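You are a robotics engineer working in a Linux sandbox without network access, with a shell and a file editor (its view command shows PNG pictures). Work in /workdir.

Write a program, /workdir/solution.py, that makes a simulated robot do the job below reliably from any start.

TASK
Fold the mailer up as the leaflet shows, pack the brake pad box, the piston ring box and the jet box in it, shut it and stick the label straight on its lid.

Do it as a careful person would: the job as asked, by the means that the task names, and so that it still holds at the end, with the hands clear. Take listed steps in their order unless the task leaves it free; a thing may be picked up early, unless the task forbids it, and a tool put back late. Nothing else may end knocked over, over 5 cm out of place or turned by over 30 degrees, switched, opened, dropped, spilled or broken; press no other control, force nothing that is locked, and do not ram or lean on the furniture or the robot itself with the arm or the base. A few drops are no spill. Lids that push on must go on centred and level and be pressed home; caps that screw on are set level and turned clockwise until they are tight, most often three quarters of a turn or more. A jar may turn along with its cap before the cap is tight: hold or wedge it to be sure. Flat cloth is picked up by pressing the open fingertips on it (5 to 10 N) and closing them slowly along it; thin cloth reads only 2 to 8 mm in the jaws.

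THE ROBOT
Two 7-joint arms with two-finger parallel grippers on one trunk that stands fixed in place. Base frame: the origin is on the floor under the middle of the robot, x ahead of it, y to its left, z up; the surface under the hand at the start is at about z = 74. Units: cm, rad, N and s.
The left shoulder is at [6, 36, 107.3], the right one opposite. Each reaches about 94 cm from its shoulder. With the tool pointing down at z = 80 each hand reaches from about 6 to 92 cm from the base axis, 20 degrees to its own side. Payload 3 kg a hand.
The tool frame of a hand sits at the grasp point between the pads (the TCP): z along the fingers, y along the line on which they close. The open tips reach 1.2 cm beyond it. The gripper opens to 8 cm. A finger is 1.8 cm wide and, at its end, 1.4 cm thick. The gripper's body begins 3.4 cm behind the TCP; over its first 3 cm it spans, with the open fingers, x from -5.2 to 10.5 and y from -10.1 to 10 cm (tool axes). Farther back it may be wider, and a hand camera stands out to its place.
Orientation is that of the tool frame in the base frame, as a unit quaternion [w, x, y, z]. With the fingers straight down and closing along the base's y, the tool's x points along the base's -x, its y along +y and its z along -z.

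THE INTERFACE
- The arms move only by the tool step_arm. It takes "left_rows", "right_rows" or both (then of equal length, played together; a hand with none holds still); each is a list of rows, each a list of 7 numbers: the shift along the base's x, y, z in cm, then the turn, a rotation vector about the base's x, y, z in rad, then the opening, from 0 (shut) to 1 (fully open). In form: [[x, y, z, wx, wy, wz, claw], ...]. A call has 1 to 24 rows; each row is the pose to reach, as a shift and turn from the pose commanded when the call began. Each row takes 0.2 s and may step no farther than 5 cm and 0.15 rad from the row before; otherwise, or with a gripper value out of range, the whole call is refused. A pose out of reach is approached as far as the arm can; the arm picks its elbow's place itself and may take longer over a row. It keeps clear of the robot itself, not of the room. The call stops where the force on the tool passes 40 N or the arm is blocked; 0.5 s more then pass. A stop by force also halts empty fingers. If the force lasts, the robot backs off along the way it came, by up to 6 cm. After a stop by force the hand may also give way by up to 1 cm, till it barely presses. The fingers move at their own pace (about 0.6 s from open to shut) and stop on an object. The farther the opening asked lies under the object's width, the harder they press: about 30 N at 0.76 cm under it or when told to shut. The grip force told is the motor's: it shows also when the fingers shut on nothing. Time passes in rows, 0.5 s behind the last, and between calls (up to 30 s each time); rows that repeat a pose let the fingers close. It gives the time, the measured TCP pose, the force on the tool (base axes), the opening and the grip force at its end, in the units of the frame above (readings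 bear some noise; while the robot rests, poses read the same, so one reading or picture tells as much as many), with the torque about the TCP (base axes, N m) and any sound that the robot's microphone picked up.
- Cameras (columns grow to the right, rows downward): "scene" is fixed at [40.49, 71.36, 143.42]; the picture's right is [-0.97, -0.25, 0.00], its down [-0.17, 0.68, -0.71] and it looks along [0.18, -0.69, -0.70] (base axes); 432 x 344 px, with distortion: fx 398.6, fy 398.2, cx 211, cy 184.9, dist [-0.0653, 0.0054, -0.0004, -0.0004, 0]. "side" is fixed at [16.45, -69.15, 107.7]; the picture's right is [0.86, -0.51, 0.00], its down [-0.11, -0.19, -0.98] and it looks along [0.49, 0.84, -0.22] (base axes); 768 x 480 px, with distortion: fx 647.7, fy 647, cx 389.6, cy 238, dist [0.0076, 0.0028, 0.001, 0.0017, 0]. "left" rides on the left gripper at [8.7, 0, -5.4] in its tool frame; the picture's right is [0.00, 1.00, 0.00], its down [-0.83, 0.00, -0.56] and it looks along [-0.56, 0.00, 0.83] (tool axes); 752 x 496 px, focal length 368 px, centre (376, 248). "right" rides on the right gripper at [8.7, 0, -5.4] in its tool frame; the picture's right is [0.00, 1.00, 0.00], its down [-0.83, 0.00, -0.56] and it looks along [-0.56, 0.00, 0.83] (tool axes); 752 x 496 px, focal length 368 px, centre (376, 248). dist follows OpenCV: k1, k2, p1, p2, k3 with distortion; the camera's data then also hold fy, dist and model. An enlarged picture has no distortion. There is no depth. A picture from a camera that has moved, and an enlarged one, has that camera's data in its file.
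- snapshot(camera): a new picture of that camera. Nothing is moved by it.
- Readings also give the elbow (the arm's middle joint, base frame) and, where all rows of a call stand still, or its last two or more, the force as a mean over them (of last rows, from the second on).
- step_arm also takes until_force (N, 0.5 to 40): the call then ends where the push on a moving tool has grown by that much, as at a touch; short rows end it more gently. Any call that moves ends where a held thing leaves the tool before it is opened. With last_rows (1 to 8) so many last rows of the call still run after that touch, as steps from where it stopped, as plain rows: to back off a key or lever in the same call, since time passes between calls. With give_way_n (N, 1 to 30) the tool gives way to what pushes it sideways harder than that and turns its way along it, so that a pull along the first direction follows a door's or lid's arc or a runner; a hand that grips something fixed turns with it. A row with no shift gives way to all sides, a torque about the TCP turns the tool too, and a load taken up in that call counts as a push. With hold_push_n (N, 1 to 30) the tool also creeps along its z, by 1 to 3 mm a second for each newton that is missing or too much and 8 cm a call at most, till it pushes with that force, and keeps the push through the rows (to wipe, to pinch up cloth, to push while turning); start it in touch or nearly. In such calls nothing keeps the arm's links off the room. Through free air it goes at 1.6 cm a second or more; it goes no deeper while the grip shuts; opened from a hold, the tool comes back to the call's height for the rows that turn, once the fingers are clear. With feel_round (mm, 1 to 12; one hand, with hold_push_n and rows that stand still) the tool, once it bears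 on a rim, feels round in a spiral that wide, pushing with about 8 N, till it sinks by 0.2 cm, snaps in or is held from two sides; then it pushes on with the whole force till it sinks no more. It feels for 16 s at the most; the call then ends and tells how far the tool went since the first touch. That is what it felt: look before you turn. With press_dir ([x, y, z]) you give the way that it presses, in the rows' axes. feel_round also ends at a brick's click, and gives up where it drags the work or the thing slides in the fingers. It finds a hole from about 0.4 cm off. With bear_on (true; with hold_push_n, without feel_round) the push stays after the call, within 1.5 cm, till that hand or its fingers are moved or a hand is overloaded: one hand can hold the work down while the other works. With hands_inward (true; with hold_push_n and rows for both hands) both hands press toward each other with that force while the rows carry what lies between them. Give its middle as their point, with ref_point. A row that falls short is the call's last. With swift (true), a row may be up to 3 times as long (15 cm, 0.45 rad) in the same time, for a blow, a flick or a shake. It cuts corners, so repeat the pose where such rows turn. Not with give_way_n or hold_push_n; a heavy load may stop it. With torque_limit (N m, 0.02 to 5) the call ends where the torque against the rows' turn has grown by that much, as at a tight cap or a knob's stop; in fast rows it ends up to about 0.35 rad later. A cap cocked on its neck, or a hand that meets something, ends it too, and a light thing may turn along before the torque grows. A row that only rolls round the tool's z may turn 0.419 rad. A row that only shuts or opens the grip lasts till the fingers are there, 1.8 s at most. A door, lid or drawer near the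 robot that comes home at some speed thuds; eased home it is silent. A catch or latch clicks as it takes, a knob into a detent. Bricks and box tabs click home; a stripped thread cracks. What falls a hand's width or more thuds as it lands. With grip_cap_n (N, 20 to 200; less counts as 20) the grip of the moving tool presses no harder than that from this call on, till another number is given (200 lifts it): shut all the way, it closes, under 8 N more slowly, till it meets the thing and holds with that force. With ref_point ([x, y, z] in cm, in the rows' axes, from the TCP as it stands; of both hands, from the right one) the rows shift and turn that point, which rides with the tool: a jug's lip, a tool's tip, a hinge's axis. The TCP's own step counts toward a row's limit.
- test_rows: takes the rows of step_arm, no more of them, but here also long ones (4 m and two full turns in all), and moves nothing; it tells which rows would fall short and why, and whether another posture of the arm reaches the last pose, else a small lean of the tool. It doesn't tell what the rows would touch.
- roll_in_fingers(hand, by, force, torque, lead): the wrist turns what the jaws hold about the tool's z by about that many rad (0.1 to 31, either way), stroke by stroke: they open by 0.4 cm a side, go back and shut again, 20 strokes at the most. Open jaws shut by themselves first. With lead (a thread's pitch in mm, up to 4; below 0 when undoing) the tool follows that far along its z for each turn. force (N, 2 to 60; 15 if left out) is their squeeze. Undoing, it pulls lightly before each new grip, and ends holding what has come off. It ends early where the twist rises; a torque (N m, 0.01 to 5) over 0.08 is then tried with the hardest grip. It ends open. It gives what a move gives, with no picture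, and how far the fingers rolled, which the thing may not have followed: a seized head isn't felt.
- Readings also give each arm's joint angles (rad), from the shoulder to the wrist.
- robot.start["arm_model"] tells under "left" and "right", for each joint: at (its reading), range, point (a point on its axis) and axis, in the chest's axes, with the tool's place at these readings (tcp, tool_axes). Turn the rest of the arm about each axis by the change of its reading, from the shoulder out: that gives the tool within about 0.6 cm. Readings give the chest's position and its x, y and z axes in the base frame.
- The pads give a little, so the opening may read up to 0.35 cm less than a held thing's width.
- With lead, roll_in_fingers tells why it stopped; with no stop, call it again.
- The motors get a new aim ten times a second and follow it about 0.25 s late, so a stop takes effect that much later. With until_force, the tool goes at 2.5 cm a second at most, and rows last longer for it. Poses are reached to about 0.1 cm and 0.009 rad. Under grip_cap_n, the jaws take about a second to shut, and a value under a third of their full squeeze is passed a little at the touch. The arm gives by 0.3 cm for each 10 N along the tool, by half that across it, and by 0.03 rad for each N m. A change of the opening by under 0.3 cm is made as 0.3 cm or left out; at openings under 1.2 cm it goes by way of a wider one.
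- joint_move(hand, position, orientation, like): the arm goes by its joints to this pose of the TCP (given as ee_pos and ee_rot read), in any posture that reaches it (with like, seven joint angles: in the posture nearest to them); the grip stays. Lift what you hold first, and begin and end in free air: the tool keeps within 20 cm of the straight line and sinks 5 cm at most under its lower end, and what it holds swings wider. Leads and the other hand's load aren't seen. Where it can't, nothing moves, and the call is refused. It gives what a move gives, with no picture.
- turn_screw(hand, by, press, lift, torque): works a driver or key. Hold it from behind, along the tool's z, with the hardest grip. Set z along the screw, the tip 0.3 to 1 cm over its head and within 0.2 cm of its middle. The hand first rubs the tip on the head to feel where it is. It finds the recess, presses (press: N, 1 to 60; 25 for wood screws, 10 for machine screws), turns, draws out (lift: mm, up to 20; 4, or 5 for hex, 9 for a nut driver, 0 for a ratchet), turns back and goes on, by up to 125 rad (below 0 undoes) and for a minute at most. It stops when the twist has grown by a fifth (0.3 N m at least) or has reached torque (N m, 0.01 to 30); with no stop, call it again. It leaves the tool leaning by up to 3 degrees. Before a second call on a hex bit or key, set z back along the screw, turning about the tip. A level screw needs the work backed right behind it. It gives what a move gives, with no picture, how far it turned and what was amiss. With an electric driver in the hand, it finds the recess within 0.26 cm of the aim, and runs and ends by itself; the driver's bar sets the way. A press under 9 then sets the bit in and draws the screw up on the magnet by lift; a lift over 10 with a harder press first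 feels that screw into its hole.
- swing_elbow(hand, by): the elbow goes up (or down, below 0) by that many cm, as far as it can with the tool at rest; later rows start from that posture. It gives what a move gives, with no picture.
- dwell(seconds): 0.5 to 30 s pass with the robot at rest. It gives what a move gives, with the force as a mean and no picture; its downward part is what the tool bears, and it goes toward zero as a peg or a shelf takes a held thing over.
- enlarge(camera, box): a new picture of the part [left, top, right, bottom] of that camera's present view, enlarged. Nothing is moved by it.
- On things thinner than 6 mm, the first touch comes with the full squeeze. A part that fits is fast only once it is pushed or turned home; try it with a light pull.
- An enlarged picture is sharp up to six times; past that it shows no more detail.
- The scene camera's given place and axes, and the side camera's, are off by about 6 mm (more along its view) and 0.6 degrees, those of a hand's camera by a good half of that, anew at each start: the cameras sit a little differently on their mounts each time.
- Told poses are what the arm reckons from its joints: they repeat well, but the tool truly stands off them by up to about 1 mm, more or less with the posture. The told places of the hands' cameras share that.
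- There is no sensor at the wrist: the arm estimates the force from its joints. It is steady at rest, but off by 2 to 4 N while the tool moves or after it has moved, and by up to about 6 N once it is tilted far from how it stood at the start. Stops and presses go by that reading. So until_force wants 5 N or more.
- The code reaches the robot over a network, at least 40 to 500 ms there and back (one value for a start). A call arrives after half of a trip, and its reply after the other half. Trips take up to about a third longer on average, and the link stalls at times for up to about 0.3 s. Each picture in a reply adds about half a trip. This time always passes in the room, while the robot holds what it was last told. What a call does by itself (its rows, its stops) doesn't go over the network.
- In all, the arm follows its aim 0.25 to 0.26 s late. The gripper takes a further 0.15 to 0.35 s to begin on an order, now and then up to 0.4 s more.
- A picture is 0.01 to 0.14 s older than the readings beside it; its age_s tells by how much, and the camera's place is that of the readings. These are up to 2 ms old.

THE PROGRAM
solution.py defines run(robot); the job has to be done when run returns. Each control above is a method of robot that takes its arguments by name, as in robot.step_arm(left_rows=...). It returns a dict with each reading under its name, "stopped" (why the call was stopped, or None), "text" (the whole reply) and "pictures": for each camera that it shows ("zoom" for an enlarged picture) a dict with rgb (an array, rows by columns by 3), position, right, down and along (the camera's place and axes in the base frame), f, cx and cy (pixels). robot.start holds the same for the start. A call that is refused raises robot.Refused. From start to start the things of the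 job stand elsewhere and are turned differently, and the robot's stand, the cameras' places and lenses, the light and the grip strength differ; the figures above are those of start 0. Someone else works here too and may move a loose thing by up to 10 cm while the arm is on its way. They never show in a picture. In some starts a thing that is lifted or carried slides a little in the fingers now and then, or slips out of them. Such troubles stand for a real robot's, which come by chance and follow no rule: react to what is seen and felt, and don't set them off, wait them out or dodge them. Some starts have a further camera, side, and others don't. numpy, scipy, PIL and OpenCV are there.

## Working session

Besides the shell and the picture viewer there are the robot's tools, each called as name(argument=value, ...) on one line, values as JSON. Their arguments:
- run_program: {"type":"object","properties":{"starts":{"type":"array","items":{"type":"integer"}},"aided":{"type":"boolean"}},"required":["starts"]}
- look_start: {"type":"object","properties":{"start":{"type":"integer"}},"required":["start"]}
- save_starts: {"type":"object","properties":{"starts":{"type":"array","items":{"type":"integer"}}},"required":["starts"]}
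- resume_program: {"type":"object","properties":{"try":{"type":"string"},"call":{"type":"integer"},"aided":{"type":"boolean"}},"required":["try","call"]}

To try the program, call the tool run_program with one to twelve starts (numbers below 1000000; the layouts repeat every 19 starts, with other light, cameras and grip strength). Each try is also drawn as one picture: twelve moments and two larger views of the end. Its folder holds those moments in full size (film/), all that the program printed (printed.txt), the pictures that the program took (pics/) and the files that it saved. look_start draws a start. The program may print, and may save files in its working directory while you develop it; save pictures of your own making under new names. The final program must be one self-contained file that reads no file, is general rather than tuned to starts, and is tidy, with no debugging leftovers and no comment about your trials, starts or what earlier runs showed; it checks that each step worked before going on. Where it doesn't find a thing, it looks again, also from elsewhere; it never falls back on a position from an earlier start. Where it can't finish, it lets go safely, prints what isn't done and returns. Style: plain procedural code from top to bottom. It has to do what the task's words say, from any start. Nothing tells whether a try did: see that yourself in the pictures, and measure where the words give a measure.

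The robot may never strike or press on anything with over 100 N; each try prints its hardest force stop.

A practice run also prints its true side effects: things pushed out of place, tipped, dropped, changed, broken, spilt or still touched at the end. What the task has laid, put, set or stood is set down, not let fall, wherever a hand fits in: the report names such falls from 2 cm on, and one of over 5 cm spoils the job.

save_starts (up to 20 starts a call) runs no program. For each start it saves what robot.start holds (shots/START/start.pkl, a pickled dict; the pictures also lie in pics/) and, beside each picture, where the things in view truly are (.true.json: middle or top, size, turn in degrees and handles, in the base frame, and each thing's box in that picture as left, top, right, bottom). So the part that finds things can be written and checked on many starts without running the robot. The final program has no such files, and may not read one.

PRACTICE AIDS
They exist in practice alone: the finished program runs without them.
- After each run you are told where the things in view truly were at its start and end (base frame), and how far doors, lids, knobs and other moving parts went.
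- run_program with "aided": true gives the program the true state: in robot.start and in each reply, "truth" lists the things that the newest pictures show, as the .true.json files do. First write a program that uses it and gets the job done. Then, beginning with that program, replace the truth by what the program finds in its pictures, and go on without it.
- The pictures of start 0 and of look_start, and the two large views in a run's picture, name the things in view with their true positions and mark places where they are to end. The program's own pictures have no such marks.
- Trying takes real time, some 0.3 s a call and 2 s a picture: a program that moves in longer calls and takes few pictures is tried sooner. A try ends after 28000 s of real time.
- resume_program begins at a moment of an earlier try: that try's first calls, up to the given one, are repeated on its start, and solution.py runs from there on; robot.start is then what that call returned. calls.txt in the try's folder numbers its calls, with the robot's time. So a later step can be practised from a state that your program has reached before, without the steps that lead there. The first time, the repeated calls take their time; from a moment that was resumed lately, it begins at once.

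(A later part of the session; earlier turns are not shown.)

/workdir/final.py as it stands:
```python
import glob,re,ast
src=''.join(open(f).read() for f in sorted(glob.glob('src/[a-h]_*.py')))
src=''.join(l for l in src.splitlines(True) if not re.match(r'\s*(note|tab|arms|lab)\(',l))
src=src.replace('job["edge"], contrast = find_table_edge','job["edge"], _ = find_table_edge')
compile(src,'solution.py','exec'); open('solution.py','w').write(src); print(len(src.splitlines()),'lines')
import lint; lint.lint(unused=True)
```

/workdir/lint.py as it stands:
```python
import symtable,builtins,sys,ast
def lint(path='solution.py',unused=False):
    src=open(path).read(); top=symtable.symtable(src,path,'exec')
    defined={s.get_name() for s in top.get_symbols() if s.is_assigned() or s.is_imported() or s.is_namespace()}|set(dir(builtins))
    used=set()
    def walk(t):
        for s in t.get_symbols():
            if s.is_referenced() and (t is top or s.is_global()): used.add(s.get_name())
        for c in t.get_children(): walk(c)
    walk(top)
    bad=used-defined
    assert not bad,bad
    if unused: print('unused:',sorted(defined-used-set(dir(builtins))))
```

```bash
cd /workdir && grep -h "forked\|  #\|pinch a front" runs/098_start*/log.txt | cut -c1-130; grep -n "def go_park" -B1 -A1 src/c_motion.py >/dev/null; cat src/h_run.py; cat src/f_shut.py
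```

```text
[102] forked: Lfe=19 Rfe=-27 M=[ 0.3 -0.1  0.2 -0.3  0. ] | L[-2  0  1] 0.93 R[ 1  0 22] 6.99
[112] pinch a front ear: F=89 Lfe=172 Rfe=-27 M=[ 0.2 -0.1  0.2 -0.3  0. ] | L[3 1 1] 0.79 R[ 1  0 23] 6.99
[134] forked: Lfe=101 Rfe=22 M=[ 0.   0.   0.2 -0.1  0. ] | L[-5  4 22] 6.91 R[0 0 0] 0.94
[144] pinch a front ear: F=88 Lfe=101 Rfe=172 M=[ 0.1  0.   0.2 -0.1  0. ] | L[-2  3 22] 6.93 R[3 0 0] 0.78
[98] forked: Lfe=19 Rfe=-25 M=[ 0.2  0.1  0.2 -0.9  0. ] | L[-1  2 -1] 1.05 R[ 0  0 21] 6.99
[108] pinch a front ear: F=88 Lfe=172 Rfe=-25 M=[0.2 0.1 0.2 0.1 0. ] | L[ 1 -2  1] 0.81 R[ 0  1 21] 6.99
[130] forked: Lfe=101 Rfe=24 M=[-0.1  0.2  0.2  0.4  0. ] | L[-4  3 20] 6.99 R[-3  1  0] 1.03
[140] pinch a front ear: F=89 Lfe=101 Rfe=172 M=[0.1 0.2 0.2 0.4 0. ] | L[-3  3 21] 6.99 R[2 2 1] 0.76
[95] forked: Lfe=16 Rfe=-20 M=[ 0.4  0.   0.1 -1.1  0. ] | L[-2 -1  0] 1.01 R[-1 -1 22] 6.98
[105] pinch a front ear: F=89 Lfe=172 Rfe=-20 M=[ 0.1  0.   0.1 -0.1  0. ] | L[ 3 -3  0] 0.78 R[-1 -1 22] 6.98
[125] forked: Lfe=101 Rfe=21 M=[0.1 0.1 0.1 0.2 0. ] | L[-5  4 23] 6.98 R[ 1 -2 -3] 1.05
[135] pinch a front ear: F=89 Lfe=101 Rfe=172 M=[ 0.1 -0.   0.2  0.2  0. ] | L[-3  1 22] 7.02 R[ 4 -1 -2] 0.78
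[96] forked: Lfe=16 Rfe=-18 M=[ 0.4 -0.1  0.1 -0.7  0. ] | L[-3  1 -1] 1.04 R[-4 -1 23] 7.06
[106] pinch a front ear: F=88 Lfe=172 Rfe=-18 M=[0.1 0.  0.1 0.3 0. ] | L[ 4  2 -2] 0.79 R[-4  0 23] 7.06
[128] forked: Lfe=101 Rfe=22 M=[ 0.1 -0.   0.1  0.4  0. ] | L[-7  4 23] 6.95 R[0 1 0] 0.94
[138] pinch a front ear: Lfe=101 Rfe=172 M=[ 0.1 -0.   0.1  0.4  0. ] | L[-6  3 22] 6.98 R[2 2 2] 0.76


# ---------------------------------------------------------------- the job

def fold_side_wall(hand):
    raise_side_wall(hand)
    roll_side_wall(hand)
    let_go_of_wall(hand)


def fold_mailer():
    survey()
    locate_label()
    drag_to_edge()
    take_front_wall()
    crease_back_wall()
    fold_front_ears()
    fold_back_ears()
    fold_side_wall(RIGHT)
    hold_front_wall(RIGHT)
    release_back_wall(LEFT)
    slide_back()
    fold_side_wall(LEFT)
    make_room()
    let_go_of_front_wall(RIGHT)


def shut_mailer():
    move_mailer_in()
    fold_wings()
    fold_flap(LEFT)
    release_wing(RIGHT)
    lower_lid(LEFT)
    push_lid_down(LEFT)
    go_park(LEFT)


def label_mailer():
    take_label()
    look_into_mailer(LEFT)
    go_park(LEFT)
    lay_label()
    press_label()
    check_label()


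def let_go():
    """Set down a box that is still held, open the fingers and draw both hands clear."""
    pins.clear()
    for hand in (LEFT, RIGHT):
        aim[hand] = measured(hand)
    if jaws[LEFT] == 0 and opening(LEFT) > 3:
        set_down()
    for hand in (LEFT, RIGHT):
        set_jaws(hand, min(8, opening(hand) + 2))
        move({hand: aim[hand] @ shift(0, 0, -6)}, step=1.0)
        move({hand: shift(0, 0, 10) @ aim[hand]}, step=2.0)


def run(robot):
    begin(robot)
    left_to_do = ["folding the mailer", "packing the boxes", "shutting the lid", "sticking the label on"]
    try:
        fold_mailer()
        left_to_do.pop(0)
        pack()
        left_to_do.pop(0)
        shut_mailer()
        left_to_do.pop(0)
        label_mailer()
        print("The mailer is folded, packed, shut and labelled.")
    except (Failed, robot.Refused, ValueError) as trouble:
        print(f"Stopped because {trouble}. Not done: {', '.join(left_to_do)}.")
        let_go()


# ---------------------------------------------------------------- shutting

LID_AT = 6.4  # Where the upright lid stands along the mailer.
WING_DRIFT = 0.4  # How far the mailer gives way while its wings are folded.


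def move_mailer_in():
    """Slide the packed mailer to where both arms can work on its lid, well away from the feeder."""
    x, y, z = job["box"][:3, 3]
    place = upright(max(x, 46), max(y, job["label"][1, 3] + 30, -2), z, yaw_of(job["edge"]))
    if np.linalg.norm(place[:2, 3] - (x, y)) > 2.5:
        hold_front_wall(RIGHT)
        slide_mailer(RIGHT, shift(x - place[0, 3], 0, 0) @ place)
        note("slid y", pic=False)
        slide_mailer(RIGHT, place)
        let_go_of_front_wall(RIGHT)
        look_into_mailer(LEFT)
        go_park(LEFT)


def hold_flap(hand):
    """Pinch the tuck flap from above, near the wing that the other hand is going to fold."""
    grip = in_box(tool((LID_AT, -4 * hand, 21.7 + TIP), -Z, hand * Y))
    go({hand: [park(hand), (shift(0, 0, 7) @ grip, 6)]})
    go({hand: grip}, step=1.0)
    go({hand: [(None, 1.3)] * 3})
    pinch(hand, 1, "the tuck flap")


def let_go_of_flap(hand):
    go({hand: [(None, 1.5), (None, 5), (None, 5), shift(0, 0, 8) @ aim[hand]]}, step=1.5)


def beside_lid(hand, front, rear, y):
    """A hand that comes in level from its side, with its pads at these places along the mailer."""
    return in_box(tool(((front + rear) / 2, y * hand, 13.6), (0, -hand * cos(8), -sin(8)), Z) @ shift(0, 0, -TIP)), rear - front


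def wing_way(hand):
    """One finger leads the wing round its crease while the other stays behind the lid."""
    way = []
    for angle in range(0, 161, 5):
        radius = np.interp(angle, (60, 130), (4.2, 2.9))
        front = LID_AT - radius * sin(angle) + 0.15 * cos(angle) + FINGER * np.clip((100 - angle) / 25, 0, 1)
        rear = max(front + 1.3, LID_AT + np.interp(angle, (110, 150), (1.4, 0.2)))
        way.append(beside_lid(hand, front, rear, WING_Y + radius * cos(angle) + 0.15 * sin(angle)))
    return way


def fold_wing(hand):
    outside, behind = (beside_lid(hand, 9.0, 10.3, y) for y in (18, 12.9))
    go({hand: [park(hand), (shift(*(4 * hand * job["box"][:3, 1] + 6 * Z)) @ outside[0], 1.3), outside]})
    go({hand: behind}, step=2)
    way = wing_way(hand)
    go({hand: way[:19]}, step=0.5)
    go({hand: way[19:]}, step=0.25)


def release_wing(hand):
    go({hand: wing_way(hand)[:17:-1]}, step=0.4)
    go({hand: shift(*(5 * hand * job["box"][:3, 1])) @ aim[hand]}, step=1.5)
    go({hand: shift(*(6 * hand * job["box"][:3, 1] + 8 * Z)) @ aim[hand]})
    go_park(hand)
    note("wing set")


def fold_wings():
    """Fold both wings in; the right hand stays on its wing and keeps the lid upright."""
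    hold_flap(RIGHT)
    fold_wing(LEFT)
    go({LEFT: beside_lid(LEFT, LID_AT - 1.15, LID_AT + 0.15, 5.3)}, step=0.25)
    wait(8)
    note("wing held")
    release_wing(LEFT)
    let_go_of_flap(RIGHT)
    go_park(RIGHT)
    hold_flap(LEFT)
    fold_wing(RIGHT)
    go({RIGHT: beside_lid(RIGHT, LID_AT - 0.8, LID_AT + 0.5, 6.0)})
    pinch(RIGHT, 2, "a wing")
    let_go_of_flap(LEFT)
    job["box"] = in_box(shift(WING_DRIFT, 0, 0))


def lid_frame(lid):
    """The lid's frame when it has come this far from upright: x runs to the flap's crease, z out of its inner face."""
    return turn(Y, -lid, vec(HALF_DEPTH + 0.1, 0, 7.26)) @ shift(HALF_DEPTH + 0.15, 0, 7.26) @ turn(Y, -89)


def over_flap(hand, lid, flap, room=0.0, radius=4.2):
    """The hand across the flap's crease: one fingertip on the flap, the other this far off the lid."""
    across, along = vec(sin(33), 0, cos(33)), vec(-cos(33), 0, sin(33))
    touch = vec(12 + radius * cos(flap) + 0.15 * sin(flap), -2 * hand, radius * sin(flap) - 0.15 * cos(flap))
    pad = touch - across * FINGER * np.clip((65 - flap) / 20, 0, 1)
    width = max(1.3, (pad[2] + 0.15 + room) / cos(33))
    return in_box(lid_frame(lid) @ tool(pad - across * width / 2, along, hand * Y) @ shift(0, 0, -TIP)), width


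def fold_flap(hand):
    behind = shift(*(1.5 * job["box"][:3, 0])) @ over_flap(hand, 0, 0)[0]
    go({hand: [(shift(0, 0, 7) @ behind, 1.3), behind]})
    go({hand: [over_flap(hand, 0, flap, 1.5) for flap in range(0, 91, 5)]}, step=0.4)
    closing = ((96, 1.5), (102, 1.2), (108, 0.8), (110, 0.4), (110, 0.2), (110, 0.2))
    go({hand: [over_flap(hand, 0, flap, room) for flap, room in closing]}, step=0.3)
    note("flap 110")


def hold_side_wall(hand):
    """Press on the outer edge of a side wall's top, leaning out of the lid's way."""
    spot = in_box(tool((-0.5, 10.05 * hand, RIM - 0.1), (0, -hand * sin(40), -cos(40)), hand * Y)) @ shift(0, 0, -TIP)
    outward = hand * job["box"][:3, 1]
    go({hand: [(shift(*(6 * outward + 10 * Z)) @ spot, 4.5), shift(*(1.5 * outward + 3 * Z)) @ spot]})
    press_down(hand, spot, 10)
    note("wall held", at=(0, 0, 11), r=16)


def lower_lid(hand):
    """Lead the flap in behind the front wall; where it lands on that wall, lift it and push it farther in."""
    hold_side_wall(-hand)
    go({hand: [over_flap(hand, lid, 117, -0.2) for lid in range(2, 51, 2)]}, step=0.4)
    note("lid 50", at=(0, 0, 11), r=16)
    for _ in range(4):
        if move({hand: [over_flap(hand, lid, 117, -0.2) for lid in range(52, 67, 2)]}, step=0.4, until_force=10):
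            note("lid 66", at=(0, 0, 11), r=16)
            leave(-hand, -2 * hand * job["box"][:3, 1] + 3 * Z)
            go({-hand: shift(*(-5 * hand * job["box"][:3, 1] + 8 * Z)) @ aim[-hand]})
            go_park(-hand)
            return
        note("flap touched", at=(0, 0, 11), r=16)
        go({hand: over_flap(hand, 50, 117, -0.2)}, step=0.4)
        job["box"] = in_box(shift(0.3, 0, 0))
        go({hand: over_flap(hand, 50, 117, -0.2)}, step=0.4)
    raise Failed("the tuck flap did not go in")


def on_lid(hand, lid, tilt, width, radius=8.4):
    """The hand with its rear fingertip on the lid and the other out in front of it."""
    tip = apply(lid_frame(lid), (radius, -2 * hand, -CARD / 2))
    return in_box(tool(tip, (sin(tilt), 0, -cos(tilt)), hand * Y) @ shift(0, -hand * width / 2, -TIP)), width


def push_lid_down(hand):
    """Press the lid home; the fingertips then stand lower than the tops of the side walls."""
    go({hand: [on_lid(hand, 67, 20, 5.0), on_lid(hand, 69, 10, 5.5), on_lid(hand, 72, 0, 6.2)]}, step=0.4, spin=0.05)
    go({hand: [on_lid(hand, lid, 0, 6.2) for lid in range(74, 87, 2)]}, step=0.3)
    for push in (12, 18, 25):
        move({hand: shift(0, 0, -1.5) @ on_lid(hand, 86, 0, 6.2)[0]}, step=0.1, until_force=push)
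        height = measured(hand)[2, 3] - TIP - job["box"][2, 3]
        note("lid down", z=height)
        wait(3)
        go({hand: shift(0, 0, 2.5) @ aim[hand]}, step=1)
        if height < RIM:
            go({hand: shift(0, 0, 12) @ aim[hand]})
            note("lid free")
            return
    raise Failed("the lid did not go down")
```

```bash
cd /workdir && python3 final.py && cp solution.py bak/final_099.py && wc -l solution.py && grep -n "note(\|arms(\|DEV\|truth" solution.py | head
```

```text
1788 lines
unused: ['run']
1788 solution.py
```

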